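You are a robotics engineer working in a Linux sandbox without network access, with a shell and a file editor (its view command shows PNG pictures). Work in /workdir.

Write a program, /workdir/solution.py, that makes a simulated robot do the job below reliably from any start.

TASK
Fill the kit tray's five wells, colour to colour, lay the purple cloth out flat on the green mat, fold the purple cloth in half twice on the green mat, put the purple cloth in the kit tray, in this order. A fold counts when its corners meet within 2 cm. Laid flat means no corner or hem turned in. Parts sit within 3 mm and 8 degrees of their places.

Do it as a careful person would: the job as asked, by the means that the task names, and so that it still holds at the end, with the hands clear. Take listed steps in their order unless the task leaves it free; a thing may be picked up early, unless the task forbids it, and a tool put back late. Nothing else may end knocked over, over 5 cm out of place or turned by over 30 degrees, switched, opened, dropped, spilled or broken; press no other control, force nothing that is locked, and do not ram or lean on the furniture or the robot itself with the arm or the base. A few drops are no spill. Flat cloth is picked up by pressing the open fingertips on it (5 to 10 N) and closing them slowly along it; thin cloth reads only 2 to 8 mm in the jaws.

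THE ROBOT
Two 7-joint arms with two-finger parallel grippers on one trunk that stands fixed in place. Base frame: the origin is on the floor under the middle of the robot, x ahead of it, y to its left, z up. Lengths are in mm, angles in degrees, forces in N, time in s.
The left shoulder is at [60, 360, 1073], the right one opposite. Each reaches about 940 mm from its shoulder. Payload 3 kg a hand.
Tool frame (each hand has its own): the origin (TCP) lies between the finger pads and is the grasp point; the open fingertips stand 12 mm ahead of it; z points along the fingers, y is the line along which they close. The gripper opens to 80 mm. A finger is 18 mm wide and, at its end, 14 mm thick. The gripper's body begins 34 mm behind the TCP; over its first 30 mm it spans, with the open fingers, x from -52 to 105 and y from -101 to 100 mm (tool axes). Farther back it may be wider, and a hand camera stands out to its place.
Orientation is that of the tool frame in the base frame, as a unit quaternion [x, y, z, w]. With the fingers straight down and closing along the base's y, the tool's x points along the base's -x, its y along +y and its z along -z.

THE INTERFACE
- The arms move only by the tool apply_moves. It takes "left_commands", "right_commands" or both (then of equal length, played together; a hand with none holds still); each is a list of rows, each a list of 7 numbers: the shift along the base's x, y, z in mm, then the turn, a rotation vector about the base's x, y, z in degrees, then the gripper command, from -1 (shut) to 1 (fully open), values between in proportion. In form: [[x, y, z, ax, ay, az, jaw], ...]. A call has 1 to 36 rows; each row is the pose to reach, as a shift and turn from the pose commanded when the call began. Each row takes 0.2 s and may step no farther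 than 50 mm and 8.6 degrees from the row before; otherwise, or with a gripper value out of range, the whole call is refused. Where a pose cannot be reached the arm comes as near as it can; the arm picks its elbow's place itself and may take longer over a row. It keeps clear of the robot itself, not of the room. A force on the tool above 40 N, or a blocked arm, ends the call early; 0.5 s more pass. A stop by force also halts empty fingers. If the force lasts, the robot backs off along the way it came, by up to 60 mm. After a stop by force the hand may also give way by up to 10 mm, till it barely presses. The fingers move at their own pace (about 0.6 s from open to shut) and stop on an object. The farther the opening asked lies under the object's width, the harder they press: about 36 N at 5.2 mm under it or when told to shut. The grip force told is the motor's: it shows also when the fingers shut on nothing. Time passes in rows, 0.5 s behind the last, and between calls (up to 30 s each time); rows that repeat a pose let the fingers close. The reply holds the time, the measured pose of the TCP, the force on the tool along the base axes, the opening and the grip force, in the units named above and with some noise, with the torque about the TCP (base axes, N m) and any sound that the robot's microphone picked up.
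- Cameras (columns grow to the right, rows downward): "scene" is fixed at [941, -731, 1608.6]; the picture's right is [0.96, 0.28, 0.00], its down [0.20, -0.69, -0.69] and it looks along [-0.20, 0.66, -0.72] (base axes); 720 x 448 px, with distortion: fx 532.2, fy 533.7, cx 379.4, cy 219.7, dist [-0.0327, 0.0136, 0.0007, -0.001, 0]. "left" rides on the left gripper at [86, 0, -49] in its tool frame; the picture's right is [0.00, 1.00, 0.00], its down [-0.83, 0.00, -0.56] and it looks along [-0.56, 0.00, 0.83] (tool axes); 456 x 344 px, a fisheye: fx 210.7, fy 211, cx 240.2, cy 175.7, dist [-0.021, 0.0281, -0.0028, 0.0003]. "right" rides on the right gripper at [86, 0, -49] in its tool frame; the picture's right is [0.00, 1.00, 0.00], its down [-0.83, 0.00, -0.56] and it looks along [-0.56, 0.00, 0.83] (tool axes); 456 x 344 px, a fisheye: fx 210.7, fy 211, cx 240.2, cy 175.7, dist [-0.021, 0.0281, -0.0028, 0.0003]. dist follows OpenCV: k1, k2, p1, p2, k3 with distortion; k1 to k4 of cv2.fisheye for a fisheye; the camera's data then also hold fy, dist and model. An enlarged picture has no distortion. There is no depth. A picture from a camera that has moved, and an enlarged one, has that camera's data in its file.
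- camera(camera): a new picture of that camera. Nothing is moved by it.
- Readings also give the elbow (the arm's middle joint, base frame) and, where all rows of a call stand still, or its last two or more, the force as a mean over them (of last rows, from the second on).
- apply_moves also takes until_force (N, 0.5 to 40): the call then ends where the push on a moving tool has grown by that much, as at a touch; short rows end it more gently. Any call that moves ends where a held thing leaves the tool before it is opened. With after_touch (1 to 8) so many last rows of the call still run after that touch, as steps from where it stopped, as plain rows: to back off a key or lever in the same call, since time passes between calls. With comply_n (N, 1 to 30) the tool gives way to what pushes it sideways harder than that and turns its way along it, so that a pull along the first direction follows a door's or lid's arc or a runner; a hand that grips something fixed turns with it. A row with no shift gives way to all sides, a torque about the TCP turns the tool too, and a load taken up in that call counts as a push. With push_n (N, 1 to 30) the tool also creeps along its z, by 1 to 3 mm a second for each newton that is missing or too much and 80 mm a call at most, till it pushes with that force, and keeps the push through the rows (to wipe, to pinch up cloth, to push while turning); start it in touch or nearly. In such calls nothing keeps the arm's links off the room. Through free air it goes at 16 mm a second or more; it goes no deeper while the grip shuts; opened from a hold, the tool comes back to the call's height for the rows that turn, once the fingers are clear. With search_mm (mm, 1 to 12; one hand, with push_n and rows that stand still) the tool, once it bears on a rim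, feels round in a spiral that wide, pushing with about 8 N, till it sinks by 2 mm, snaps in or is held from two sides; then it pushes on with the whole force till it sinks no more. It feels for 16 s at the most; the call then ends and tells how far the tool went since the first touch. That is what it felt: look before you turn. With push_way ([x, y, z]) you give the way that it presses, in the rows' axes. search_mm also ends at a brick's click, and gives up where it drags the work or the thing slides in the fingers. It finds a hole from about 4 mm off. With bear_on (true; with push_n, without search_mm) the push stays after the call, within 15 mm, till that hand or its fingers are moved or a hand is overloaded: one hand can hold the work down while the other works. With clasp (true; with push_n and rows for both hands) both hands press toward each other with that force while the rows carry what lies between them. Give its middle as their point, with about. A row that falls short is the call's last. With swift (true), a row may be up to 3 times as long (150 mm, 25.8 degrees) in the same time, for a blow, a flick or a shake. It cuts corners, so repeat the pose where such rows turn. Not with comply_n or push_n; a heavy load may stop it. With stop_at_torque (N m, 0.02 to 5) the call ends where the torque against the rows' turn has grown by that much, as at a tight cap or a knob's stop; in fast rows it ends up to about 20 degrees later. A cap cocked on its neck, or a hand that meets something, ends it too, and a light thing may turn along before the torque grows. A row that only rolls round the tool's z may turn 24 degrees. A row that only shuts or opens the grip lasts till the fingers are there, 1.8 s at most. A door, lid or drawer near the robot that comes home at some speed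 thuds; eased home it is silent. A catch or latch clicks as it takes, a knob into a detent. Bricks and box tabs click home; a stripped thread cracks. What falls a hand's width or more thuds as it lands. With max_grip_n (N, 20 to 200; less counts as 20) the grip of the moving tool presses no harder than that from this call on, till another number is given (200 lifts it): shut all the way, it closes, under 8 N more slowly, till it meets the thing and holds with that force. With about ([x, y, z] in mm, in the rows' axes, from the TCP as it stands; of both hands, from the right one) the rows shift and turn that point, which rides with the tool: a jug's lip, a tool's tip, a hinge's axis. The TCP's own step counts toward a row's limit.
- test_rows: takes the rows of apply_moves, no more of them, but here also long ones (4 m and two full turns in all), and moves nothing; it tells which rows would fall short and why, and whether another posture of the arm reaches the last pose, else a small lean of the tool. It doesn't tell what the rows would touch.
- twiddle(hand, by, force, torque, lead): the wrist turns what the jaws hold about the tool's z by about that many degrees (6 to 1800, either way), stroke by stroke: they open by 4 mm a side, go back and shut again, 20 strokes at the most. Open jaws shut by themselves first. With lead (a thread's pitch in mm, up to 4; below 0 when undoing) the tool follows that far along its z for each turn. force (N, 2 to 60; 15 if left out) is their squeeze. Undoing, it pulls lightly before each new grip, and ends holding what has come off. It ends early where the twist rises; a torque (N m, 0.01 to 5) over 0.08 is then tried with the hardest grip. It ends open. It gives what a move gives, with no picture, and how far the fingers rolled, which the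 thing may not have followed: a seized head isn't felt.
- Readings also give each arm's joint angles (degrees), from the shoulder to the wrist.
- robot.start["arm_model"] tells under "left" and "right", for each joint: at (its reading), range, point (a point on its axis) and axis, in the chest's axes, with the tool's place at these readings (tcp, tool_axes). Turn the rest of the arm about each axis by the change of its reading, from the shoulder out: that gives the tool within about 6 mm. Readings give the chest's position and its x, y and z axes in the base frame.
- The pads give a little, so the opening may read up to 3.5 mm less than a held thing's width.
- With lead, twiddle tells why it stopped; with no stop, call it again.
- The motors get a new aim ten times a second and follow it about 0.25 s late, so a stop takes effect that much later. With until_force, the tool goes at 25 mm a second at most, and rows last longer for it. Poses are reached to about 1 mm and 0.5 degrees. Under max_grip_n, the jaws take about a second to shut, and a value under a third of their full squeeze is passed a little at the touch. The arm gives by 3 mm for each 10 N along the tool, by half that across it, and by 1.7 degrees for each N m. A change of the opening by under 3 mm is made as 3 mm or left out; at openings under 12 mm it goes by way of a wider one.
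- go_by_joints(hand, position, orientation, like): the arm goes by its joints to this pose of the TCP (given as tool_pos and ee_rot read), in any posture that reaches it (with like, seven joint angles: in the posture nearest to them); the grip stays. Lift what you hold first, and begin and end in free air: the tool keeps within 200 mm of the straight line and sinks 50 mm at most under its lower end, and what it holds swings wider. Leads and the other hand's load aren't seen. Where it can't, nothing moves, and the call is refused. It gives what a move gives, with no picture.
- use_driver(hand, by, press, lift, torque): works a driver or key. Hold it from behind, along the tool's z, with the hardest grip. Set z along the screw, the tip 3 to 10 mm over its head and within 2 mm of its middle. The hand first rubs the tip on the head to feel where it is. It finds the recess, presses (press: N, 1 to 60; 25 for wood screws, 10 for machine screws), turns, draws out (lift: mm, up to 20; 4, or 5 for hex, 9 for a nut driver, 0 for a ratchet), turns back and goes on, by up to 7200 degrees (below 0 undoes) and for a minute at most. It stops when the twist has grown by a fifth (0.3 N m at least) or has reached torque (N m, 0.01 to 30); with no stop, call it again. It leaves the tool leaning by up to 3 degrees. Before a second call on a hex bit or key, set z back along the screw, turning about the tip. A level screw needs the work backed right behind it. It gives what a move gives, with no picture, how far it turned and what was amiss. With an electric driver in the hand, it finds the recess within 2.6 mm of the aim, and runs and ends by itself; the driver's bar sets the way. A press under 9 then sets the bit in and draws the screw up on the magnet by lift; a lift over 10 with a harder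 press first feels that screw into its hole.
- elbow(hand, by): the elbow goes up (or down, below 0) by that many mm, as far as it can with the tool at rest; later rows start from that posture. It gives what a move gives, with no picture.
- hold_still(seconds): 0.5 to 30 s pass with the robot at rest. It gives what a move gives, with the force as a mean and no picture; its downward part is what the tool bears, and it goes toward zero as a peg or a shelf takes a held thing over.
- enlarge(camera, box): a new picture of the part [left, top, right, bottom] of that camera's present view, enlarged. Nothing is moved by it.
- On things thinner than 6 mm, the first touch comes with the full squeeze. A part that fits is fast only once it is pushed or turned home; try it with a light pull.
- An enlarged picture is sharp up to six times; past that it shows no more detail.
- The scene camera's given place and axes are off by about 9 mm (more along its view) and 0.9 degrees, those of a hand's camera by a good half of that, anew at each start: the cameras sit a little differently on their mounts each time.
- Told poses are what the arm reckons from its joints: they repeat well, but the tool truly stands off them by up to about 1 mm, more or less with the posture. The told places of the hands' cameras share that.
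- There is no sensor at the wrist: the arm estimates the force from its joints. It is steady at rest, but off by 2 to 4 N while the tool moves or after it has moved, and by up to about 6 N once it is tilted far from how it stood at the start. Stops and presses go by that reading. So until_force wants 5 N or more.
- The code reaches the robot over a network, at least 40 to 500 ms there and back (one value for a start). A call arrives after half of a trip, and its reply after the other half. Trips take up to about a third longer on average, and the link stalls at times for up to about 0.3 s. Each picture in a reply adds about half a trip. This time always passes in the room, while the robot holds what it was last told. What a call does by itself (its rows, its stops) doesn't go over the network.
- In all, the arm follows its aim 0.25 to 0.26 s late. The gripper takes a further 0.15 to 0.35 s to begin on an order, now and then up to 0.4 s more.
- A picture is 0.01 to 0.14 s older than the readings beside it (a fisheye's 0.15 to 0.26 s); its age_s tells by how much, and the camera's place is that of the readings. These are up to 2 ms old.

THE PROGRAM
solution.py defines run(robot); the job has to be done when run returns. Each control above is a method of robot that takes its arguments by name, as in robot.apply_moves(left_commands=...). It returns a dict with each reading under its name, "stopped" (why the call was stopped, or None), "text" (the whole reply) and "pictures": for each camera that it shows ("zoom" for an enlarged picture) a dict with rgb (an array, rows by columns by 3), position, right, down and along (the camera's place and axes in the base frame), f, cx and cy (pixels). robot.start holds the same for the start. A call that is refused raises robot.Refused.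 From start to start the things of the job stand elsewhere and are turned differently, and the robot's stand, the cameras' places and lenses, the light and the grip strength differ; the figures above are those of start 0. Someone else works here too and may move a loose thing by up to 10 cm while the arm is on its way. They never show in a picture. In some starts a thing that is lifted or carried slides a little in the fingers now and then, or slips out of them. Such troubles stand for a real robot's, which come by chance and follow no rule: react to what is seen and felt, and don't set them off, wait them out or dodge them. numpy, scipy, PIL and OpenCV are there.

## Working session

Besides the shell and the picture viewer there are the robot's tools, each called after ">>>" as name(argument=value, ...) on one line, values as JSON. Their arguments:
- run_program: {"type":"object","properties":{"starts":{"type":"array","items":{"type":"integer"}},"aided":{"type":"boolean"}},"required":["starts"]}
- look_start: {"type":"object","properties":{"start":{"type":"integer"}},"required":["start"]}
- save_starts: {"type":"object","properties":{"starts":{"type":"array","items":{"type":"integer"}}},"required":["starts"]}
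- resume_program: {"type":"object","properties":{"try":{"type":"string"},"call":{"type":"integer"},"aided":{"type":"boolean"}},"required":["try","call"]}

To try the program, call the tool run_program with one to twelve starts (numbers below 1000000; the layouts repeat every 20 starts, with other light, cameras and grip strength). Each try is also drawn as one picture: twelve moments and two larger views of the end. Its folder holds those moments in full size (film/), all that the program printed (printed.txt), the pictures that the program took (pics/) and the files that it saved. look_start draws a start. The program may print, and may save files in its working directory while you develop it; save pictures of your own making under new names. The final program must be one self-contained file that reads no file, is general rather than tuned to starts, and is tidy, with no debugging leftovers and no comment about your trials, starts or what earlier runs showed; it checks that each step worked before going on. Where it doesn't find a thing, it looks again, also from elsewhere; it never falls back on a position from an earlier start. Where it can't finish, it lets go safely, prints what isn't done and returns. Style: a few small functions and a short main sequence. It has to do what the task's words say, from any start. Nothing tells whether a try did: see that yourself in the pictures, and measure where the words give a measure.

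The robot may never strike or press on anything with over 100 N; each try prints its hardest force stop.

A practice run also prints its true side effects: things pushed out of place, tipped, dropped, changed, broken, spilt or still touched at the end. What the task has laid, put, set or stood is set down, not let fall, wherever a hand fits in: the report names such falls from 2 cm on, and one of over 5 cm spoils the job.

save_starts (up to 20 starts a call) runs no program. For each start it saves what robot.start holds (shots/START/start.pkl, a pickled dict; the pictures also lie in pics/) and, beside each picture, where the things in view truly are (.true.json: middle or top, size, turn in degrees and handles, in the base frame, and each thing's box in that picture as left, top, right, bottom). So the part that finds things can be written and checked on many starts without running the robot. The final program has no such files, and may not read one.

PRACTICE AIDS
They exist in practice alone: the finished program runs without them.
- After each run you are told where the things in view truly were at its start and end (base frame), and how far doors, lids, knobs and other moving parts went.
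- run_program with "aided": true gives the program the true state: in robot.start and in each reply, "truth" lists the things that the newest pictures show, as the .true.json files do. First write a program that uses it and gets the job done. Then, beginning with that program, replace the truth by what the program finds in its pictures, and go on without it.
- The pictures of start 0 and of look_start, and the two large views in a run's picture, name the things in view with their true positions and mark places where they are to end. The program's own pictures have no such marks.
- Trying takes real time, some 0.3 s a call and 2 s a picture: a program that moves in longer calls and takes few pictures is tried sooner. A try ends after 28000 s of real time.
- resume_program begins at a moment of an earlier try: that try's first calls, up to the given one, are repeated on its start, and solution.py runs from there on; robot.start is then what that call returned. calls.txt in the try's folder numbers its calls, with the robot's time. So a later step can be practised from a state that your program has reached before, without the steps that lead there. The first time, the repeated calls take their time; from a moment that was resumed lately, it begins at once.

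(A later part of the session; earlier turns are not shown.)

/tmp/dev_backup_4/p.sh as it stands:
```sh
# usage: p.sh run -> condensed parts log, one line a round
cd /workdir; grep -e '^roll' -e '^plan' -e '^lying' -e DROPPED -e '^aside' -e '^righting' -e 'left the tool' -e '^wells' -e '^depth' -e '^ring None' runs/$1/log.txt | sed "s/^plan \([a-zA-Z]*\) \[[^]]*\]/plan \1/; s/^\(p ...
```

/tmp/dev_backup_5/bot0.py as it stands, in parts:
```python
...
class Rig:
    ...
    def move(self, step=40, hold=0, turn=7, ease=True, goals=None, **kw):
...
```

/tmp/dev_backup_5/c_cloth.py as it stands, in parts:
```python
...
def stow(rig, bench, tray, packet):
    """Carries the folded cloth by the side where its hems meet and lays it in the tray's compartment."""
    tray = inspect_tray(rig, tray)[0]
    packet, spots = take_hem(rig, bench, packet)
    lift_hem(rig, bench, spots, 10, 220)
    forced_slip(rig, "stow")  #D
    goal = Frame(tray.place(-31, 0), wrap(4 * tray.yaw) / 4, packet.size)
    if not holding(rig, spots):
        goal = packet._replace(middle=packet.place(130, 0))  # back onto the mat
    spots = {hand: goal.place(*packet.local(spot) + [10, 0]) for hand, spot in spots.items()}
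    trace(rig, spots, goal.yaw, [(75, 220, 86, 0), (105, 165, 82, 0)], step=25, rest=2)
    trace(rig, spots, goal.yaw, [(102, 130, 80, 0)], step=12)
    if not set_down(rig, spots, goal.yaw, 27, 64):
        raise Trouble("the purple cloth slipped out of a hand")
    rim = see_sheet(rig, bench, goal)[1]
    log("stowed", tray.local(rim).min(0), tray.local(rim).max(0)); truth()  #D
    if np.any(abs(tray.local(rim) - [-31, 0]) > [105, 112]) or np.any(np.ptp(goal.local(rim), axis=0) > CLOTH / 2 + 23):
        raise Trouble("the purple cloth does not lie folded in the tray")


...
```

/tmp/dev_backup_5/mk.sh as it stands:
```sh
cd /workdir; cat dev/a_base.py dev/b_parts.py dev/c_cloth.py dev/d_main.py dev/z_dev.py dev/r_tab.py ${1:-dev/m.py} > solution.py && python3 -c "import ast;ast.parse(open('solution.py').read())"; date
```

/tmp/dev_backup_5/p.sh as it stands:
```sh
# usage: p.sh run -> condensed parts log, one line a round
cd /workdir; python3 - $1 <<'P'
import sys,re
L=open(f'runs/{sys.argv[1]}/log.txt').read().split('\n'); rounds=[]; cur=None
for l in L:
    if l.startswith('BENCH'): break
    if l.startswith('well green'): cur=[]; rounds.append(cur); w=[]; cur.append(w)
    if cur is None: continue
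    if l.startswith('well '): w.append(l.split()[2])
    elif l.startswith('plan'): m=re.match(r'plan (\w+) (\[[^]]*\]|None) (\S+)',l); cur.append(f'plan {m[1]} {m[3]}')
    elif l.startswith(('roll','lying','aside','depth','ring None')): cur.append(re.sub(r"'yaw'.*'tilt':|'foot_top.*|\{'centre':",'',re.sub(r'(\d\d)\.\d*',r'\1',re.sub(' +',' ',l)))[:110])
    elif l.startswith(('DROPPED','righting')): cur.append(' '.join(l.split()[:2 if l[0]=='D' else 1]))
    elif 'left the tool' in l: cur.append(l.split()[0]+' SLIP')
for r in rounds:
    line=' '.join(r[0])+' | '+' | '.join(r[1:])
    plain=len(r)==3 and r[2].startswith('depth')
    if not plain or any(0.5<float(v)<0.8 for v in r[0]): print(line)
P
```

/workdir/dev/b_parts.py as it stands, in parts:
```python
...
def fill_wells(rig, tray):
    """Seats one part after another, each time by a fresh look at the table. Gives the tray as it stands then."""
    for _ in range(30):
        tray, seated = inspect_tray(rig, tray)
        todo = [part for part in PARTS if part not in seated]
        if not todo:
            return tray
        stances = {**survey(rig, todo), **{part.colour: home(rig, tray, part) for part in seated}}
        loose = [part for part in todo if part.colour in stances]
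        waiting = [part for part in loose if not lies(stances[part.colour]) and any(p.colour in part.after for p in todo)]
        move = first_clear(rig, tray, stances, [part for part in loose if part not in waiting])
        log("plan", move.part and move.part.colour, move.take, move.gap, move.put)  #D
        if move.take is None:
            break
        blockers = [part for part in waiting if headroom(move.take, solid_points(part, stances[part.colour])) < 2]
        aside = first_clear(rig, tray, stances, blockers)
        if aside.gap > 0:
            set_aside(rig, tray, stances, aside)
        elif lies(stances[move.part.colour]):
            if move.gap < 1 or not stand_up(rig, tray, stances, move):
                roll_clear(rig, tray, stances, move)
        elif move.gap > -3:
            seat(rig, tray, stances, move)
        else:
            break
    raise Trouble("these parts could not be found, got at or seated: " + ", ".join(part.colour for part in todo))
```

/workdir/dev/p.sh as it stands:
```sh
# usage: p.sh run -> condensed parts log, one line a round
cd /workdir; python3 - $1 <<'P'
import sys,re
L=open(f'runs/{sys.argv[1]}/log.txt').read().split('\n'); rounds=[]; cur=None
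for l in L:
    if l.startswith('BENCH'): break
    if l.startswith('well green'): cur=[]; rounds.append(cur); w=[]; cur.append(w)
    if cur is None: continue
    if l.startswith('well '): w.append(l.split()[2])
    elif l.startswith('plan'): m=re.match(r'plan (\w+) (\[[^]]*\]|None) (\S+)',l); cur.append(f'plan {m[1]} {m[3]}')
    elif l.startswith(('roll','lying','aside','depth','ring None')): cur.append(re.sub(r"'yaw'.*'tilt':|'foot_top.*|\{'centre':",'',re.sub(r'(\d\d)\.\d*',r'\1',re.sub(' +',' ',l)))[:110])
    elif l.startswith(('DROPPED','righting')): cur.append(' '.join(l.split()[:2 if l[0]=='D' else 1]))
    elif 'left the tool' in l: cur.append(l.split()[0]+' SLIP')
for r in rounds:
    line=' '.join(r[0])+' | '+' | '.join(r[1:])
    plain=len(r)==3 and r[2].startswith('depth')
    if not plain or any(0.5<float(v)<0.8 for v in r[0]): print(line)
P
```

>>> run_program(starts=[7,5,3,11,9,102,108,12], aided=true)

```text
start 7: the program ran to its end; ended at 692 s after 453 calls; force stops 0; side effects: none; picture: runs/062_start7/film.png
truly, at the start (base frame, mm): air bulb middle [597.0, -274.0, 784.0], turned -99.0 degrees; pocket spray middle [587.0, -97.0, 790.0], turned -66.0 degrees; gel pot middle [576.0, -15.0, 763.0], turned -82.0 degrees; key brush middle [603.0, -195.0, 781.0], turned -91.0 degrees; lens pen middle [620.0, -145.0, 773.0], turned -66.0 degrees; purple cloth middle [796.0, -354.0, 760.0], its own corners [[742.0, -428.0, 742.0], [810.0, -381.0, 741.0], [921.0, -359.0, 741.0], [690.0, -273.0, 741.0]], 31% lying open; green mat top [885.0, 360.0, 740.0], turned -90.0 degrees; kit tray top [745.0, -110.0, 744.0], turned -90.0 degrees; portable drive middle [660.0, -510.0, 748.0], turned -86.0 degrees
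truly, at the end (base frame, mm): air bulb middle [872.0, -36.0, 788.0], turned -86.0 degrees; pocket spray middle [872.0, -83.0, 794.0], turned -29.0 degrees; gel pot middle [872.0, -124.0, 767.0], turned -3.0 degrees; key brush middle [871.0, -164.0, 785.0], turned -54.0 degrees; lens pen middle [871.0, -196.0, 777.0], turned 73.0 degrees; purple cloth middle [796.0, -354.0, 760.0], its own corners [[742.0, -428.0, 742.0], [810.0, -381.0, 741.0], [921.0, -359.0, 741.0], [690.0, -273.0, 741.0]], 31% lying open; green mat top [885.0, 360.0, 740.0], turned -90.0 degrees; kit tray top [745.0, -111.0, 744.0], turned -90.0 degrees; kit tray middle [776.0, -111.0, 753.0], turned -90.0 degrees; blue t-shirt middle [804.0, 554.0, 786.0], its own corners (two of the hem, then the upper outer ends) [[902.0, 510.0, 742.0], [870.0, 529.0, 741.0], [901.0, 593.0, 770.0], [900.0, 579.0, 744.0]], the middle of its top edge [745.0, 575.0, 819.0], 12% lying open; portable drive middle [660.0, -510.0, 748.0], turned -86.0 degrees; usb hub middle [800.0, -510.0, 749.0], turned -95.0 degrees
truly, parts that move: flat mailing box left front ear turns from 90 (shut) to 0 (open) degrees: -0 at the start, -0 to -0 on the way, -0 at the end; flat mailing box left side turns from 90 (shut) to 0 (open) degrees: 0 at the start, 0 to 0 on the way, 0 at the end; flat mailing box left back ear turns from 90 (shut) to 0 (open) degrees: 0 at the start, 0 to 0 on the way, 0 at the end; flat mailing box left lid wing turns from 90 (shut) to 0 (open) degrees: 0 at the start, 0 to 0 on the way, 0 at the end

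start 5: the program ran to its end; ended at 500 s after 299 calls; force stops 0; side effects: none; picture: runs/062_start5/film.png
truly, at the start (base frame, mm): air bulb middle [655.0, -312.0, 784.0], turned -97.0 degrees; pocket spray middle [604.0, -82.0, 790.0], turned -96.0 degrees; gel pot middle [591.0, -17.0, 763.0], turned -67.0 degrees; key brush middle [587.0, -189.0, 781.0], turned -67.0 degrees; lens pen middle [559.0, -141.0, 773.0], turned -87.0 degrees; purple cloth middle [796.0, -354.0, 760.0], its own corners [[742.0, -428.0, 742.0], [810.0, -380.0, 741.0], [921.0, -359.0, 741.0], [690.0, -272.0, 741.0]], 31% lying open; green mat top [885.0, 360.0, 740.0], turned -90.0 degrees; kit tray top [745.0, -110.0, 744.0], turned -90.0 degrees; portable drive middle [660.0, -510.0, 748.0], turned -86.0 degrees; flat mailing box left front ear middle [644.0, -601.0, 741.0], turned to -0.0 degrees (shut 90.0, open 0.0); kit tray middle [776.0, -110.0, 753.0], turned -90.0 degrees
truly, at the end (base frame, mm): air bulb middle [871.0, -31.0, 788.0], turned -92.0 degrees; pocket spray middle [872.0, -78.0, 794.0], turned -43.0 degrees; gel pot middle [872.0, -120.0, 767.0], turned -24.0 degrees; key brush middle [872.0, -159.0, 785.0], turned -31.0 degrees; lens pen middle [872.0, -191.0, 777.0], turned -172.0 degrees; purple cloth middle [796.0, -354.0, 760.0], its own corners [[742.0, -428.0, 742.0], [810.0, -380.0, 741.0], [921.0, -359.0, 741.0], [690.0, -272.0, 741.0]], 31% lying open; green mat top [885.0, 360.0, 740.0], turned -90.0 degrees; kit tray top [745.0, -107.0, 744.0], turned -90.0 degrees; kit tray middle [776.0, -107.0, 753.0], turned -90.0 degrees; blue t-shirt middle [804.0, 554.0, 786.0], its own corners (two of the hem, then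 the upper outer ends) [[902.0, 511.0, 742.0], [870.0, 530.0, 741.0], [900.0, 594.0, 770.0], [900.0, 579.0, 744.0]], the middle of its top edge [745.0, 576.0, 819.0], 12% lying open; portable drive middle [660.0, -510.0, 748.0], turned -86.0 degrees; usb hub middle [800.0, -510.0, 749.0], turned -95.0 degrees
truly, parts that move: flat mailing box left front ear turns from 90 (shut) to 0 (open) degrees: -0 at the start, -0 to -0 on the way, -0 at the end; flat mailing box left side turns from 90 (shut) to 0 (open) degrees: 0 at the start, 0 to 0 on the way, 0 at the end; flat mailing box left back ear turns from 90 (shut) to 0 (open) degrees: 0 at the start, 0 to 0 on the way, 0 at the end; flat mailing box left lid wing turns from 90 (shut) to 0 (open) degrees: 0 at the start, 0 to 0 on the way, 0 at the end

start 3: the program ran to its end; ended at 434 s after 242 calls; force stops 0; side effects: kit brush on the floor; picture: runs/062_start3/film.png
truly, at the start (base frame, mm): air bulb middle [648.0, -292.0, 784.0], turned -116.0 degrees; pocket spray middle [602.0, -92.0, 790.0], turned -114.0 degrees; gel pot middle [577.0, -22.0, 763.0], turned -103.0 degrees; key brush middle [597.0, -219.0, 781.0], turned -74.0 degrees; lens pen middle [599.0, -146.0, 773.0], turned -68.0 degrees; purple cloth middle [796.0, -354.0, 760.0], its own corners [[742.0, -428.0, 742.0], [810.0, -380.0, 741.0], [921.0, -359.0, 741.0], [690.0, -272.0, 741.0]], 31% lying open; green mat top [885.0, 360.0, 740.0], turned -90.0 degrees; kit tray top [745.0, -110.0, 744.0], turned -90.0 degrees; portable drive middle [660.0, -510.0, 748.0], turned -86.0 degrees; flat mailing box left front ear middle [644.0, -601.0, 741.0], turned to -0.0 degrees (shut 90.0, open 0.0);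 usb hub middle [800.0, -510.0, 749.0], turned -95.0 degrees; flat mailing box left side middle [740.0, -601.0, 741.0], turned to 0.0 degrees (shut 90.0, open 0.0)
truly, at the end (base frame, mm): air bulb middle [872.0, -34.0, 788.0], turned -155.0 degrees; pocket spray middle [872.0, -81.0, 794.0], turned -153.0 degrees; gel pot middle [872.0, -123.0, 767.0], turned -75.0 degrees; key brush middle [655.0, 168.0, 12.0], turned -65.0 degrees; lens pen middle [872.0, -194.0, 777.0], turned -28.0 degrees; purple cloth middle [796.0, -354.0, 760.0], its own corners [[742.0, -428.0, 742.0], [810.0, -380.0, 741.0], [921.0, -359.0, 741.0], [690.0, -272.0, 741.0]], 31% lying open; green mat top [885.0, 360.0, 740.0], turned -90.0 degrees; kit tray top [745.0, -110.0, 744.0], turned -90.0 degrees; portable drive middle [660.0, -510.0, 748.0], turned -86.0 degrees; blue t-shirt middle [804.0, 554.0, 786.0], its own corners (two of the hem, then the upper outer ends) [[902.0, 511.0, 742.0], [870.0, 530.0, 741.0], [900.0, 594.0, 770.0], [900.0, 579.0, 744.0]], the middle of its top edge [745.0, 576.0, 819.0], 12% lying open; flat mailing box left front ear middle [644.0, -601.0, 741.0], turned to -0.0 degrees (shut 90.0, open 0.0); usb hub middle [800.0, -510.0, 749.0], turned -95.0 degrees; flat mailing box left side middle [740.0, -601.0, 741.0], turned to 0.0 degrees (shut 90.0, open 0.0)
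truly, parts that move: flat mailing box left front ear turns from 90 (shut) to 0 (open) degrees: -0 at the start, -0 to -0 on the way, -0 at the end; flat mailing box left side turns from 90 (shut) to 0 (open) degrees: 0 at the start, 0 to 0 on the way, 0 at the end; flat mailing box left back ear turns from 90 (shut) to 0 (open) degrees: 0 at the start, 0 to 0 on the way, 0 at the end; flat mailing box left lid wing turns from 90 (shut) to 0 (open) degrees: 0 at the start, 0 to 0 on the way, 0 at the end; flat mailing box inner wall turns from 90 (shut) to 0 (open) degrees: 0 at the start, 0 to 0 on the way, 0 at the end; flat mailing box wall top turns from 90 (shut) to 0 (open) degrees: -0 at the start, -0 to -0 on the way, -0 at the end; flat mailing box front wall turns from 90 (shut) to 0 (open) degrees: -0 at the start, -0 to -0 on the way, -0 at the end
Stopped: these parts could not be found, got at or seated: yellow. Not done: filling the wells; laying the cloth flat, folding it twice and putting it in the tray.

start 11: the program ran to its end; ended at 375 s after 235 calls; force stops 0; side effects: none; picture: runs/062_start11/film.png
truly, at the start (base frame, mm): air bulb middle [642.0, -302.0, 784.0], turned -101.0 degrees; pocket spray middle [609.0, -97.0, 790.0], turned -84.0 degrees; gel pot middle [591.0, -36.0, 763.0], turned -74.0 degrees; key brush middle [603.0, -224.0, 781.0], turned -100.0 degrees; lens pen middle [585.0, -171.0, 773.0], turned -104.0 degrees; purple cloth middle [796.0, -354.0, 760.0], its own corners [[742.0, -428.0, 742.0], [810.0, -380.0, 741.0], [921.0, -359.0, 741.0], [690.0, -272.0, 741.0]], 31% lying open; green mat top [885.0, 360.0, 740.0], turned -90.0 degrees; kit tray top [745.0, -110.0, 744.0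], turned -90.0 degrees; portable drive middle [660.0, -510.0, 748.0], turned -86.0 degrees
truly, at the end (base frame, mm): air bulb middle [871.0, -35.0, 788.0], turned -130.0 degrees; pocket spray middle [872.0, -82.0, 794.0], turned -35.0 degrees; gel pot middle [871.0, -124.0, 767.0], turned -34.0 degrees; key brush middle [872.0, -163.0, 785.0], turned -60.0 degrees; lens pen middle [872.0, -195.0, 777.0], turned 28.0 degrees; purple cloth middle [796.0, -354.0, 760.0], its own corners [[742.0, -428.0, 742.0], [810.0, -380.0, 741.0], [921.0, -359.0, 741.0], [690.0, -272.0, 741.0]], 31% lying open; green mat top [885.0, 360.0, 740.0], turned -90.0 degrees; kit tray top [745.0, -110.0, 744.0], turned -90.0 degrees; kit tray middle [776.0, -110.0, 753.0], turned -90.0 degrees; blue t-shirt middle [804.0, 554.0, 786.0], its own corners (two of the hem, then the upper outer ends) [[902.0, 511.0, 742.0], [870.0, 530.0, 741.0], [900.0, 594.0, 770.0], [900.0, 579.0, 744.0]], the middle of its top edge [745.0, 576.0, 819.0], 12% lying open; portable drive middle [660.0, -510.0, 748.0], turned -86.0 degrees; usb hub middle [800.0, -510.0, 749.0], turned -95.0 degrees
truly, parts that move: flat mailing box left front ear turns from 90 (shut) to 0 (open) degrees: -0 at the start, -0 to -0 on the way, -0 at the end; flat mailing box left side turns from 90 (shut) to 0 (open) degrees: 0 at the start, 0 to 0 on the way, 0 at the end; flat mailing box left back ear turns from 90 (shut) to 0 (open) degrees: 0 at the start, 0 to 0 on the way, 0 at the end; flat mailing box left lid wing turns from 90 (shut) to 0 (open) degrees: 0 at the start, 0 to 0 on the way, 0 at the end

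start 9: the program ran to its end; ended at 353 s after 213 calls; force stops 0; side effects: none; picture: runs/062_start9/film.png
truly, at the start (base frame, mm): air bulb middle [627.0, -278.0, 784.0], turned -70.0 degrees; pocket spray middle [611.0, -89.0, 790.0], turned -80.0 degrees; gel pot middle [579.0, -16.0, 763.0], turned -70.0 degrees; key brush middle [586.0, -207.0, 781.0], turned -108.0 degrees; lens pen middle [566.0, -165.0, 773.0], turned -96.0 degrees; purple cloth middle [796.0, -354.0, 760.0], its own corners [[742.0, -428.0, 742.0], [810.0, -381.0, 741.0], [921.0, -359.0, 741.0], [690.0, -273.0, 741.0]], 31% lying open; green mat top [885.0, 360.0, 740.0], turned -90.0 degrees; kit tray top [745.0, -110.0, 744.0], turned -90.0 degrees; portable drive middle [660.0, -510.0, 748.0], turned -86.0 degrees; flat mailing box left front ear middle [643.0, -601.0, 741.0], turned to -0.0 degrees (shut 90.0, open 0.0); usb hub middle [800.0, -510.0, 749.0], turned -95.0 degrees; flat mailing box left side middle [740.0, -601.0, 741.0], turned to 0.0 degrees (shut 90.0, open 0.0)
truly, at the end (base frame, mm): air bulb middle [871.0, -35.0, 788.0], turned 38.0 degrees; pocket spray middle [872.0, -81.0, 794.0], turned -77.0 degrees; gel pot middle [872.0, -124.0, 767.0], turned -52.0 degrees; key brush middle [872.0, -163.0, 785.0], turned -68.0 degrees; lens pen middle [871.0, -195.0, 777.0], turned -55.0 degrees; purple cloth middle [796.0, -354.0, 760.0], its own corners [[742.0, -428.0, 742.0], [810.0, -381.0, 741.0], [921.0, -359.0, 741.0], [690.0, -273.0, 741.0]], 31% lying open; green mat top [885.0, 360.0, 740.0], turned -90.0 degrees; kit tray top [745.0, -110.0, 744.0], turned -90.0 degrees; kit tray middle [776.0, -110.0, 753.0], turned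 -90.0 degrees; blue t-shirt middle [804.0, 554.0, 786.0], its own corners (two of the hem, then the upper outer ends) [[902.0, 510.0, 742.0], [870.0, 529.0, 741.0], [901.0, 593.0, 770.0], [900.0, 579.0, 744.0]], the middle of its top edge [745.0, 575.0, 819.0], 12% lying open; portable drive middle [660.0, -510.0, 748.0], turned -86.0 degrees; usb hub middle [800.0, -510.0, 749.0], turned -95.0 degrees
truly, parts that move: flat mailing box left front ear turns from 90 (shut) to 0 (open) degrees: -0 at the start, -0 to -0 on the way, -0 at the end; flat mailing box left side turns from 90 (shut) to 0 (open) degrees: 0 at the start, 0 to 0 on the way, 0 at the end; flat mailing box left back ear turns from 90 (shut) to 0 (open) degrees: 0 at the start, 0 to 0 on the way, 0 at the end; flat mailing box left lid wing turns from 90 (shut) to 0 (open) degrees: 0 at the start, 0 to 0 on the way, 0 at the end

start 102: the program ran to its end; ended at 216 s after 134 calls; force stops 0; side effects: none; picture: runs/062_start102/film.png
truly, at the start (base frame, mm): air bulb middle [630.0, -276.0, 784.0], turned -98.0 degrees; pocket spray middle [615.0, -90.0, 790.0], turned -91.0 degrees; gel pot middle [592.0, -15.0, 763.0], turned -98.0 degrees; key brush middle [597.0, -188.0, 781.0], turned -81.0 degrees; lens pen middle [597.0, -139.0, 773.0], turned -86.0 degrees; purple cloth middle [796.0, -354.0, 760.0], its own corners [[742.0, -428.0, 742.0], [810.0, -380.0, 741.0], [921.0, -359.0, 741.0], [690.0, -272.0, 741.0]], 31% lying open; green mat top [885.0, 360.0, 740.0], turned -90.0 degrees; kit tray top [745.0, -110.0, 744.0], turned -90.0 degrees; portable drive middle [660.0, -510.0, 748.0], turned -86.0 degrees; flat mailing box left front ear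 middle [644.0, -601.0, 741.0], turned to -0.0 degrees (shut 90.0, open 0.0); usb hub middle [800.0, -510.0, 749.0], turned -95.0 degrees; flat mailing box left side middle [740.0, -601.0, 741.0], turned to 0.0 degrees (shut 90.0, open 0.0); kit tray middle [776.0, -110.0, 753.0], turned -90.0 degrees; flat mailing box inner wall middle [595.0, -725.0, 741.0], turned to 0.0 degrees (shut 90.0, open 0.0); flat mailing box wall top middle [620.0, -725.0, 741.0], turned to -0.0 degrees (shut 90.0, open 0.0); flat mailing box left back ear middle [834.0, -601.0, 741.0], turned to 0.0 degrees (shut 90.0, open 0.0)
truly, at the end (base frame, mm): air bulb middle [871.0, -35.0, 788.0], turned -119.0 degrees; pocket spray middle [873.0, -82.0, 794.0], turned 22.0 degrees; gel pot middle [872.0, -124.0, 767.0], turned -75.0 degrees; key brush middle [871.0, -163.0, 785.0], turned -45.0 degrees; lens pen middle [871.0, -195.0, 777.0], turned -22.0 degrees; purple cloth middle [796.0, -354.0, 760.0], its own corners [[742.0, -428.0, 742.0], [810.0, -380.0, 741.0], [921.0, -359.0, 741.0], [690.0, -272.0, 741.0]], 31% lying open; green mat top [885.0, 360.0, 740.0], turned -90.0 degrees; kit tray top [745.0, -110.0, 744.0], turned -90.0 degrees; kit tray middle [776.0, -110.0, 753.0], turned -90.0 degrees; blue t-shirt middle [804.0, 554.0, 786.0], its own corners (two of the hem, then the upper outer ends) [[902.0, 511.0, 742.0], [870.0, 530.0, 741.0], [900.0, 594.0, 770.0], [900.0, 579.0, 744.0]], the middle of its top edge [745.0, 576.0, 819.0], 12% lying open; portable drive middle [660.0, -510.0, 748.0], turned -86.0 degrees; usb hub middle [800.0, -510.0, 749.0], turned -95.0 degrees
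truly, parts that move: flat mailing box left front ear turns from 90 (shut) to 0 (open) degrees: -0 at the start, -0 to -0 on the way, -0 at the end; flat mailing box left side turns from 90 (shut) to 0 (open) degrees: 0 at the start, 0 to 0 on the way, 0 at the end; flat mailing box inner wall turns from 90 (shut) to 0 (open) degrees: 0 at the start, 0 to 0 on the way, 0 at the end; flat mailing box wall top turns from 90 (shut) to 0 (open) degrees: -0 at the start, -0 to -0 on the way, -0 at the end; flat mailing box left back ear turns from 90 (shut) to 0 (open) degrees: 0 at the start, 0 to 0 on the way, 0 at the end; flat mailing box left lid wing turns from 90 (shut) to 0 (open) degrees: 0 at the start, 0 to 0 on the way, 0 at the end

start 108: the program ran to its end; ended at 490 s after 281 calls; force stops 0; side effects: none; picture: runs/062_start108/film.png
truly, at the start (base frame, mm): air bulb middle [608.0, -279.0, 784.0], turned -65.0 degrees; pocket spray middle [572.0, -93.0, 790.0], turned -110.0 degrees; gel pot middle [585.0, -32.0, 763.0], turned -81.0 degrees; key brush middle [567.0, -205.0, 781.0], turned -76.0 degrees; lens pen middle [584.0, -148.0, 773.0], turned -56.0 degrees; purple cloth middle [796.0, -354.0, 760.0], its own corners [[742.0, -428.0, 742.0], [810.0, -381.0, 741.0], [921.0, -359.0, 741.0], [690.0, -273.0, 741.0]], 31% lying open; green mat top [885.0, 360.0, 740.0], turned -90.0 degrees; kit tray top [745.0, -110.0, 744.0], turned -90.0 degrees; portable drive middle [660.0, -510.0, 748.0], turned -86.0 degrees; flat mailing box left front ear middle [643.0, -601.0, 741.0], turned to -0.0 degrees (shut 90.0, open 0.0); usb hub middle [800.0, -510.0, 749.0], turned -95.0 degrees; flat mailing box left side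 middle [740.0, -601.0, 741.0], turned to 0.0 degrees (shut 90.0, open 0.0); flat mailing box inner wall middle [594.0, -725.0, 741.0], turned to 0.0 degrees (shut 90.0, open 0.0); flat mailing box wall top middle [620.0, -725.0, 741.0], turned to -0.0 degrees (shut 90.0, open 0.0); flat mailing box front wall middle [646.0, -725.0, 741.0], turned to -0.0 degrees (shut 90.0, open 0.0); flat mailing box left back ear middle [834.0, -601.0, 741.0], turned to 0.0 degrees (shut 90.0, open 0.0)
truly, at the end (base frame, mm): air bulb middle [872.0, -37.0, 788.0], turned 34.0 degrees; pocket spray middle [872.0, -83.0, 794.0], turned -87.0 degrees; gel pot middle [871.0, -126.0, 767.0], turned 12.0 degrees; key brush middle [871.0, -164.0, 785.0], turned -40.0 degrees; lens pen middle [871.0, -197.0, 777.0], turned 54.0 degrees; purple cloth middle [796.0, -353.0, 759.0], its own corners [[741.0, -429.0, 743.0], [810.0, -381.0, 741.0], [921.0, -359.0, 741.0], [691.0, -271.0, 741.0]], 32% lying open; green mat top [885.0, 360.0, 740.0], turned -90.0 degrees; kit tray top [745.0, -110.0, 744.0], turned -90.0 degrees; kit tray middle [776.0, -111.0, 753.0], turned -90.0 degrees; blue t-shirt middle [804.0, 554.0, 786.0], its own corners (two of the hem, then the upper outer ends) [[902.0, 510.0, 742.0], [870.0, 529.0, 741.0], [901.0, 593.0, 770.0], [900.0, 579.0, 744.0]], the middle of its top edge [745.0, 575.0, 819.0], 12% lying open; portable drive middle [660.0, -510.0, 748.0], turned -86.0 degrees; usb hub middle [800.0, -510.0, 749.0], turned -95.0 degrees
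truly, parts that move: flat mailing box left front ear turns from 90 (shut) to 0 (open) degrees: -0 at the start, -0 to -0 on the way, -0 at the end; flat mailing box left side turns from 90 (shut) to 0 (open) degrees: 0 at the start, 0 to 0 on the way, 0 at the end; flat mailing box inner wall turns from 90 (shut) to 0 (open) degrees: 0 at the start, 0 to 0 on the way, 0 at the end; flat mailing box wall top turns from 90 (shut) to 0 (open) degrees: -0 at the start, -0 to -0 on the way, -0 at the end; flat mailing box front wall turns from 90 (shut) to 0 (open) degrees: -0 at the start, -0 to -0 on the way, -0 at the end; flat mailing box left back ear turns from 90 (shut) to 0 (open) degrees: 0 at the start, 0 to 0 on the way, 0 at the end; flat mailing box left lid wing turns from 90 (shut) to 0 (open) degrees: 0 at the start, 0 to 0 on the way, 0 at the end

start 12: the program ran to its end; ended at 709 s after 380 calls; force stops 0; side effects: kit spray on the floor; picture: runs/062_start12/film.png
truly, at the start (base frame, mm): air bulb middle [624.0, -265.0, 784.0], turned -101.0 degrees; pocket spray middle [608.0, -85.0, 790.0], turned -88.0 degrees; gel pot middle [601.0, -29.0, 763.0], turned -99.0 degrees; key brush middle [567.0, -188.0, 781.0], turned -79.0 degrees; lens pen middle [613.0, -148.0, 773.0], turned -97.0 degrees; purple cloth middle [796.0, -354.0, 760.0], its own corners [[742.0, -428.0, 742.0], [810.0, -381.0, 741.0], [921.0, -359.0, 741.0], [690.0, -273.0, 741.0]], 31% lying open; green mat top [885.0, 360.0, 740.0], turned -90.0 degrees; kit tray top [745.0, -110.0, 744.0], turned -90.0 degrees; portable drive middle [660.0, -510.0, 748.0], turned -86.0 degrees; flat mailing box left front ear middle [643.0, -601.0, 741.0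], turned to -0.0 degrees (shut 90.0, open 0.0)
truly, at the end (base frame, mm): air bulb middle [870.0, -36.0, 788.0], turned -139.0 degrees; pocket spray middle [344.0, -52.0, 15.0], turned 98.0 degrees; gel pot middle [872.0, -125.0, 767.0], turned -24.0 degrees; key brush middle [871.0, -164.0, 785.0], turned -140.0 degrees; lens pen middle [871.0, -196.0, 777.0], turned -12.0 degrees; purple cloth middle [796.0, -354.0, 760.0], its own corners [[742.0, -428.0, 742.0], [810.0, -381.0, 741.0], [921.0, -359.0, 741.0], [690.0, -273.0, 741.0]], 31% lying open; green mat top [885.0, 360.0, 740.0], turned -90.0 degrees; kit tray top [744.0, -111.0, 744.0], turned -90.0 degrees; portable drive middle [660.0, -510.0, 748.0], turned -86.0 degrees; blue t-shirt middle [804.0, 554.0, 786.0], its own corners (two of the hem, then the upper outer ends) [[902.0, 510.0, 742.0], [870.0, 529.0, 741.0], [901.0, 593.0, 770.0], [900.0, 579.0, 744.0]], the middle of its top edge [745.0, 575.0, 819.0], 12% lying open; flat mailing box left front ear middle [643.0, -601.0, 741.0], turned to -0.0 degrees (shut 90.0, open 0.0); usb hub middle [800.0, -510.0, 749.0], turned -95.0 degrees; flat mailing box left side middle [740.0, -601.0, 741.0], turned to 0.0 degrees (shut 90.0, open 0.0)
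truly, parts that move: flat mailing box left front ear turns from 90 (shut) to 0 (open) degrees: -0 at the start, -0 to -0 on the way, -0 at the end; flat mailing box left side turns from 90 (shut) to 0 (open) degrees: 0 at the start, 0 to 0 on the way, 0 at the end; flat mailing box left back ear turns from 90 (shut) to 0 (open) degrees: 0 at the start, 0 to 0 on the way, 0 at the end; flat mailing box left lid wing turns from 90 (shut) to 0 (open) degrees: 0 at the start, 0 to 0 on the way, 0 at the end; flat mailing box front wall turns from 90 (shut) to 0 (open) degrees: -0 at the start, -0 to -0 on the way, -0 at the end; flat mailing box wall top turns from 90 (shut) to 0 (open) degrees: -0 at the start, -0 to -0 on the way, -0 at the end; flat mailing box inner wall turns from 90 (shut) to 0 (open) degrees: 0 at the start, 0 to 0 on the way, 0 at the end
Stopped: these parts could not be found, got at or seated: blue. Not done: filling the wells; laying the cloth flat, folding it twice and putting it in the tray.
```

```bash
cd /workdir && for s in 7 5 3 11 9 102 108 12; do echo "== $s"; sh dev/p.sh 062_start$s; done
```

```text
== 7
0.0 0.0 0.22 0.34 0.01 | plan green 14.32 | DROPPED green
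0.0 0.0 0.23 0.33 0.01 | lying green [582 -66 757] [ 0.89 -0.45 0. ]  [603, -78, 758],  89,  | plan orange 14.37 | depth 17
0.0 1.0 0.22 0.34 0.02 | lying green [581 -67 757] [ 0.89 -0.45 0. ]  [603, -78, 758],  89,  | plan red -12.02 | aside blue [ 785 105 803 32 36 -180 46 ]
0.19 0.85 0.5 0.38 0.3 | lying green [581 -67 757] [ 0.89 -0.45 0. ]  [603, -78, 758],  89,  | plan red 9.12 | DROPPED red
0.0 1.0 0.2 0.35 0.02 | lying green [582 -67 757] [ 0.89 -0.45 0. ]  [603, -78, 758],  89,  | lying red [ 809 -160 747] [-0.39 -0.92 -0. ]  [802, -178, 752],  90,  | plan red 3.15 | righting
0.0 1.0 0.17 0.37 0.02 | lying green [582 -67 757] [ 0.89 -0.45 0. ]  [603, -78, 758],  89,  | lying red [622 100 747] [-0.78 0.63 -0. ]  [598, 121, 748],  90,  | plan red 62.42 | righting
0.0 1.0 0.22 0.37 0.0 | lying green [582 -66 757] [ 0.89 -0.45 0. ]  [603, -78, 758],  89,  | plan red 23.52 | #221 SLIP
0.0 1.0 0.2 0.38 0.01 | lying green [581 -67 757 ] [ 0.89 -0.45 0. ]  [603, -78, 758],  89,  | lying red [651 65 747] [-0.72 -0.7 -0. ]  [629, 42, 748],  90,  | plan red 14.67 | righting
0.0 1.0 0.22 0.37 0.0 | lying green [582 -67 757] [ 0.89 -0.45 0. ]  [603, -78, 758],  89,  | plan red 23.52 | depth 16
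0.0 1.0 0.21 1.0 0.03 | lying green [581 -67 757] [ 0.89 -0.45 0. ]  [603, -78, 758],  89,  | plan green 1.76 | aside yellow [ 665 240 808 44 32 -180 40 ]
0.0 1.0 0.22 1.0 0.02 | lying green [581 -67 757 ] [ 0.89 -0.45 0. ]  [603, -78, 758],  89,  | plan green 6.41 | righting
1.0 1.0 1.0 1.0 0.96 | 
== 5
1.0 0.99 0.23 0.34 0.0 | plan blue 14.93 | DROPPED blue
1.0 1.0 0.24 0.35 0.0 | lying blue [759 -73 755] [ 0.97 0.26 -0. ]  [806, -62, 766],  82,  | plan red 12.04 | DROPPED red
1.0 0.99 0.24 0.35 0.0 | lying blue [759 -73 755] [ 0.97 0.25 -0. ]  [806, -62, 766],  82,  | lying red [ 741 -177 748] [-1. -0.08 -0. ]  [707, -180, 752],  90,  | plan blue 2.97 | righting
1.0 0.98 0.24 0.27 0.05 | lying red [ 741 -175 748] [-1. -0.08 -0. ]  [707, -178, 752],  90,  | plan blue 39.77 | depth 16
1.0 0.98 1.0 0.28 0.05 | lying red [ 741 -175 748] [-1. -0.07 -0. ]  [707, -178, 752],  90,  | plan red -1.0 | roll [ 713 -177 768] [-0.07 1. ] [ 714 -183 768 15 0. -169 0. ]
1.0 0.98 1.0 0.28 0.02 | lying red [ 690 -158 748] [ 1. 0.07 -0. ]  [706, -157, 752],  90,  | plan red 14.85 | righting
1.0 0.98 1.0 0.31 0.05 | lying red [625 84 748] [-0.94 0.35 -0. ]  [594, 96, 748],  90,  | plan red 42.37 | righting
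1.0 1.0 1.0 0.96 0.91 | 
== 3
1.0 1.0 0.2 0.35 0.02 | plan blue 14.54 | DROPPED blue
1.0 1.0 0.23 0.34 0.0 | lying blue [679 -66 758 ] [ 1. 0.07 -0. ]  [728, -62, 759],  90,  | plan blue 5.8 | righting
1.0 1.0 1.0 0.98 0.02 | plan yellow 54.98 | DROPPED yellow
1.0 0.99 1.0 0.98 0.02 | lying yellow [ 581 -196 753] [ 0.83 0.55 -0. ]  [615, -173, 765],  69,  | plan yellow 0.09 | roll [ 616 -173 776] [-0.55 0.83] [ 619 -178 776 18 0. -15 0. ]
1.0 1.0 1.0 0.99 0.02 | plan None -inf
== 11
1.0 1.0 1.0 0.35 0.0 | plan red 13.49 | DROPPED red
1.0 0.99 1.0 0.37 0.01 | lying red [ 645 -181 749] [-1. -0.06 -0. ]  [614, -184, 748],  90,  | plan red -26.68 | aside yellow [ 785 105 811 32 32 -180 40 ]
1.0 0.99 1.0 0.36 0.02 | lying red [ 645 -181 749] [-1. -0.06 -0. ]  [614, -184, 748],  90,  | plan red 16.66 | righting
1.0 1.0 1.0 1.0 0.03 | lying yellow None  [785, 105, 781],  0,  | plan yellow 45.37 | depth 17
1.0 1.0 1.0 1.0 0.97 | 
== 9
1.0 0.0 0.18 0.28 0.0 | plan orange 15.98 | DROPPED orange
1.0 0.0 0.17 0.28 0.0 | lying orange [ 776 -110 763] [ 0.54 -0.84 -0. ]  [798, -146, 761],  104,  | plan orange 5.84 | righting
1.0 0.98 1.0 0.89 0.0 | plan yellow 58.86 | DROPPED yellow
1.0 0.99 1.0 0.94 0.93 | 
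== 102
1.0 0.98 1.0 0.9 0.84 | 
== 108
1.0 0.0 0.21 0.29 0.0 | plan orange 14.02 | DROPPED orange
1.0 0.0 0.21 0.27 0.0 | lying orange [ 693 -317 761] [0.69 0.72 0. ]  [723, -287, 762],  89,  | plan orange 29.23 | righting
1.0 0.96 0.19 0.28 0.0 | plan blue 12.3 | DROPPED blue
1.0 0.97 0.2 0.28 0.0 | lying blue [ 628 -127 755] [-1. 0.03 0. ]  [579, -126, 755],  90,  | plan red 8.25 | depth 16
1.0 0.96 0.21 0.93 0.0 | lying blue [ 628 -127 755] [-1. 0.03 -0. ]  [579, -126, 755],  90,  | plan yellow 46.65 | depth 17
1.0 0.96 0.2 0.87 0.79 | lying blue [ 628 -126 755] [-1. 0.03 -0. ]  [579, -126, 755],  90,  | plan blue 23.61 | righting
1.0 0.95 1.0 0.85 0.78 | 
== 12
1.0 0.98 0.2 0.26 0.0 | plan blue 16.25 | DROPPED blue
1.0 0.98 0.2 0.27 0.0 | lying blue None  [344, -52, 15],  90,  | plan red 10.43 | depth 15
1.0 0.98 0.2 0.93 0.0 | lying blue None  [344, -52, 15],  90,  | plan yellow 70.51 | DROPPED yellow
1.0 0.94 0.17 0.83 0.0 | lying yellow [573 -33 752] [-0.89 -0.45 -0. ]  [537, -51, 751],  90,  | lying blue None  [344, -52, 15],  90,  | plan yellow 31.37 | righting
1.0 0.92 0.17 0.83 0.0 | lying blue None  [344, -52, 15],  90,  | plan yellow 45.49 | depth 16
1.0 0.93 0.16 0.82 0.77 | lying blue None  [344, -52, 15],  90,  | plan None -inf
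```

```bash
cd /workdir && python3 - <<'EOF'
p='dev/b_parts.py'
s=open(p).read()
old='if move.gap < 1 or not stand_up'
assert old in s
s=s.replace(old,'if move.gap < -2 or not stand_up')
open(p,'w').write(s)
p='dev/c_cloth.py'
s=open(p).read()
old='CLOTH / 2 + 23'
assert old in s
s=s.replace(old,'CLOTH / 2 + 27')
open(p,'w').write(s)
EOF
sh dev/mk.sh && python3 dev/names.py; cat dev/cl.sh; cat dev/fstat.py
```

```text
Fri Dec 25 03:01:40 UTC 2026
undefined set() unused {'pickle', '__init__', 'resume', '__getattr__', 'run'}
# usage: cl.sh run [width] -> condensed log of the cloth stage
cd /workdir; sed -n '/^BENCH/,$p' runs/$1/log.txt | grep -v -e '^#' -e MOUNT -e resumed | sed 's/^sheet \(\[[^]]*\]\) \([^ ]*\) \(\[[^]]*\]\).*/sheet \1 \2 \3/; s/ gaps / g/' | tr '\n' '|' | sed 's/saved //g; s/|d\([0-9]*\)_see/\nd\1/g; s/d[0-9]*_corner|//g;  s/d[0-9]*_shut|//g; s/d[0-9]*_laid|//g; s/  */ /g; s/\([0-9][0-9][0-9]\)\.[0-9]*/\1/g; s/\([0-9][0-9]\.[0-9]\)[0-9]/\1/g; s/, /,/g; s/\[ /[/g; s/ \]/]/g; s/\. / /g' | cut -c1-${2:-330}; echo
"usage: fstat.py RUNPREFIX... -> corner errors (held minus laid) of every fold and stow"
import sys,glob,re,numpy as np
np.set_printoptions(precision=0,suppress=True,linewidth=220)
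A={1:[],2:[],3:[]}
for pre in sys.argv[1:]:
  for run in sorted(glob.glob(f'runs/{pre}*')):
    L=open(run+'/log.txt').read().split('\n'); flat=None; stage=0; laid=[]; order=None
    for i,l in enumerate(L):
        def T():
            t=L[i+1]
            if not t.startswith('TRUTH'): return None,0
            m=re.match(r'TRUTH (\[\[.*?\]\]) (\S+)',t); return np.array(eval(m[1]),float),float(m[2])
        if l.startswith('flat?'): flat,_=T(); stage=0; laid=[]
        if l.startswith('laid'): laid.append(np.array(l.split('[')[-1].strip('] ').split(),float))
        if l.startswith('kept False') or l.startswith('SLIPPED'): flat=None
        if flat is None: continue
        if l.startswith('folded'):
            c,top=T(); stage+=1
            if stage==1:
                near=np.argsort(flat[:,0])[:2]; far=np.argsort(flat[:,0])[2:]
                nr,nl=near[np.argsort(flat[near,1])]; fr,fl=far[np.argsort(flat[far,1])]
                e=np.r_[c[nl]-c[fl],c[nr]-c[fr]]; A[1].append(e)
                row=f'{run[5:]:12s} F1 L{e[:2]} R{e[3:5]} z{top-740:.0f} laid{np.r_[laid[0],laid[1]]}'
            else:
                # layers bottom to top after the second fold
                e=np.r_[c[nl]-c[nr],c[fl]-c[fr]]; A[2].append(e)
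                g=max(np.linalg.norm(a-b) for a in c for b in c)
                row+=f' | F2 in{e[:2]} out{e[3:5]} max{g:.0f} z{top-740:.0f} laid{np.r_[laid[2],laid[3]]}'
        if l.startswith('stowed') and stage==2:
            c,top=T(); g=max(np.linalg.norm(a-b) for a in c for b in c)
            e=np.r_[c[nr]-c[fr],c[nl]-c[fr],c[fl]-c[fr]]; A[3].append(e)
            ext=[np.array(x.split(),float) for x in re.findall(r'\[(.*?)\]',l)]
            print(row,f'| ST {e[:2]}{e[3:5]}{e[6:8]} max{g:.0f} z{top-740:.0f} ext{ext[1]-ext[0]}'); row=None
        if l.startswith('TROUBLE') and stage and row: print(row,'TROUBLE'); row=None
np.set_printoptions(precision=1)
for k in A:
    if A[k]: print(k,len(A[k]),'mean',np.mean(A[k],0),'sd',np.std(A[k],0))
```

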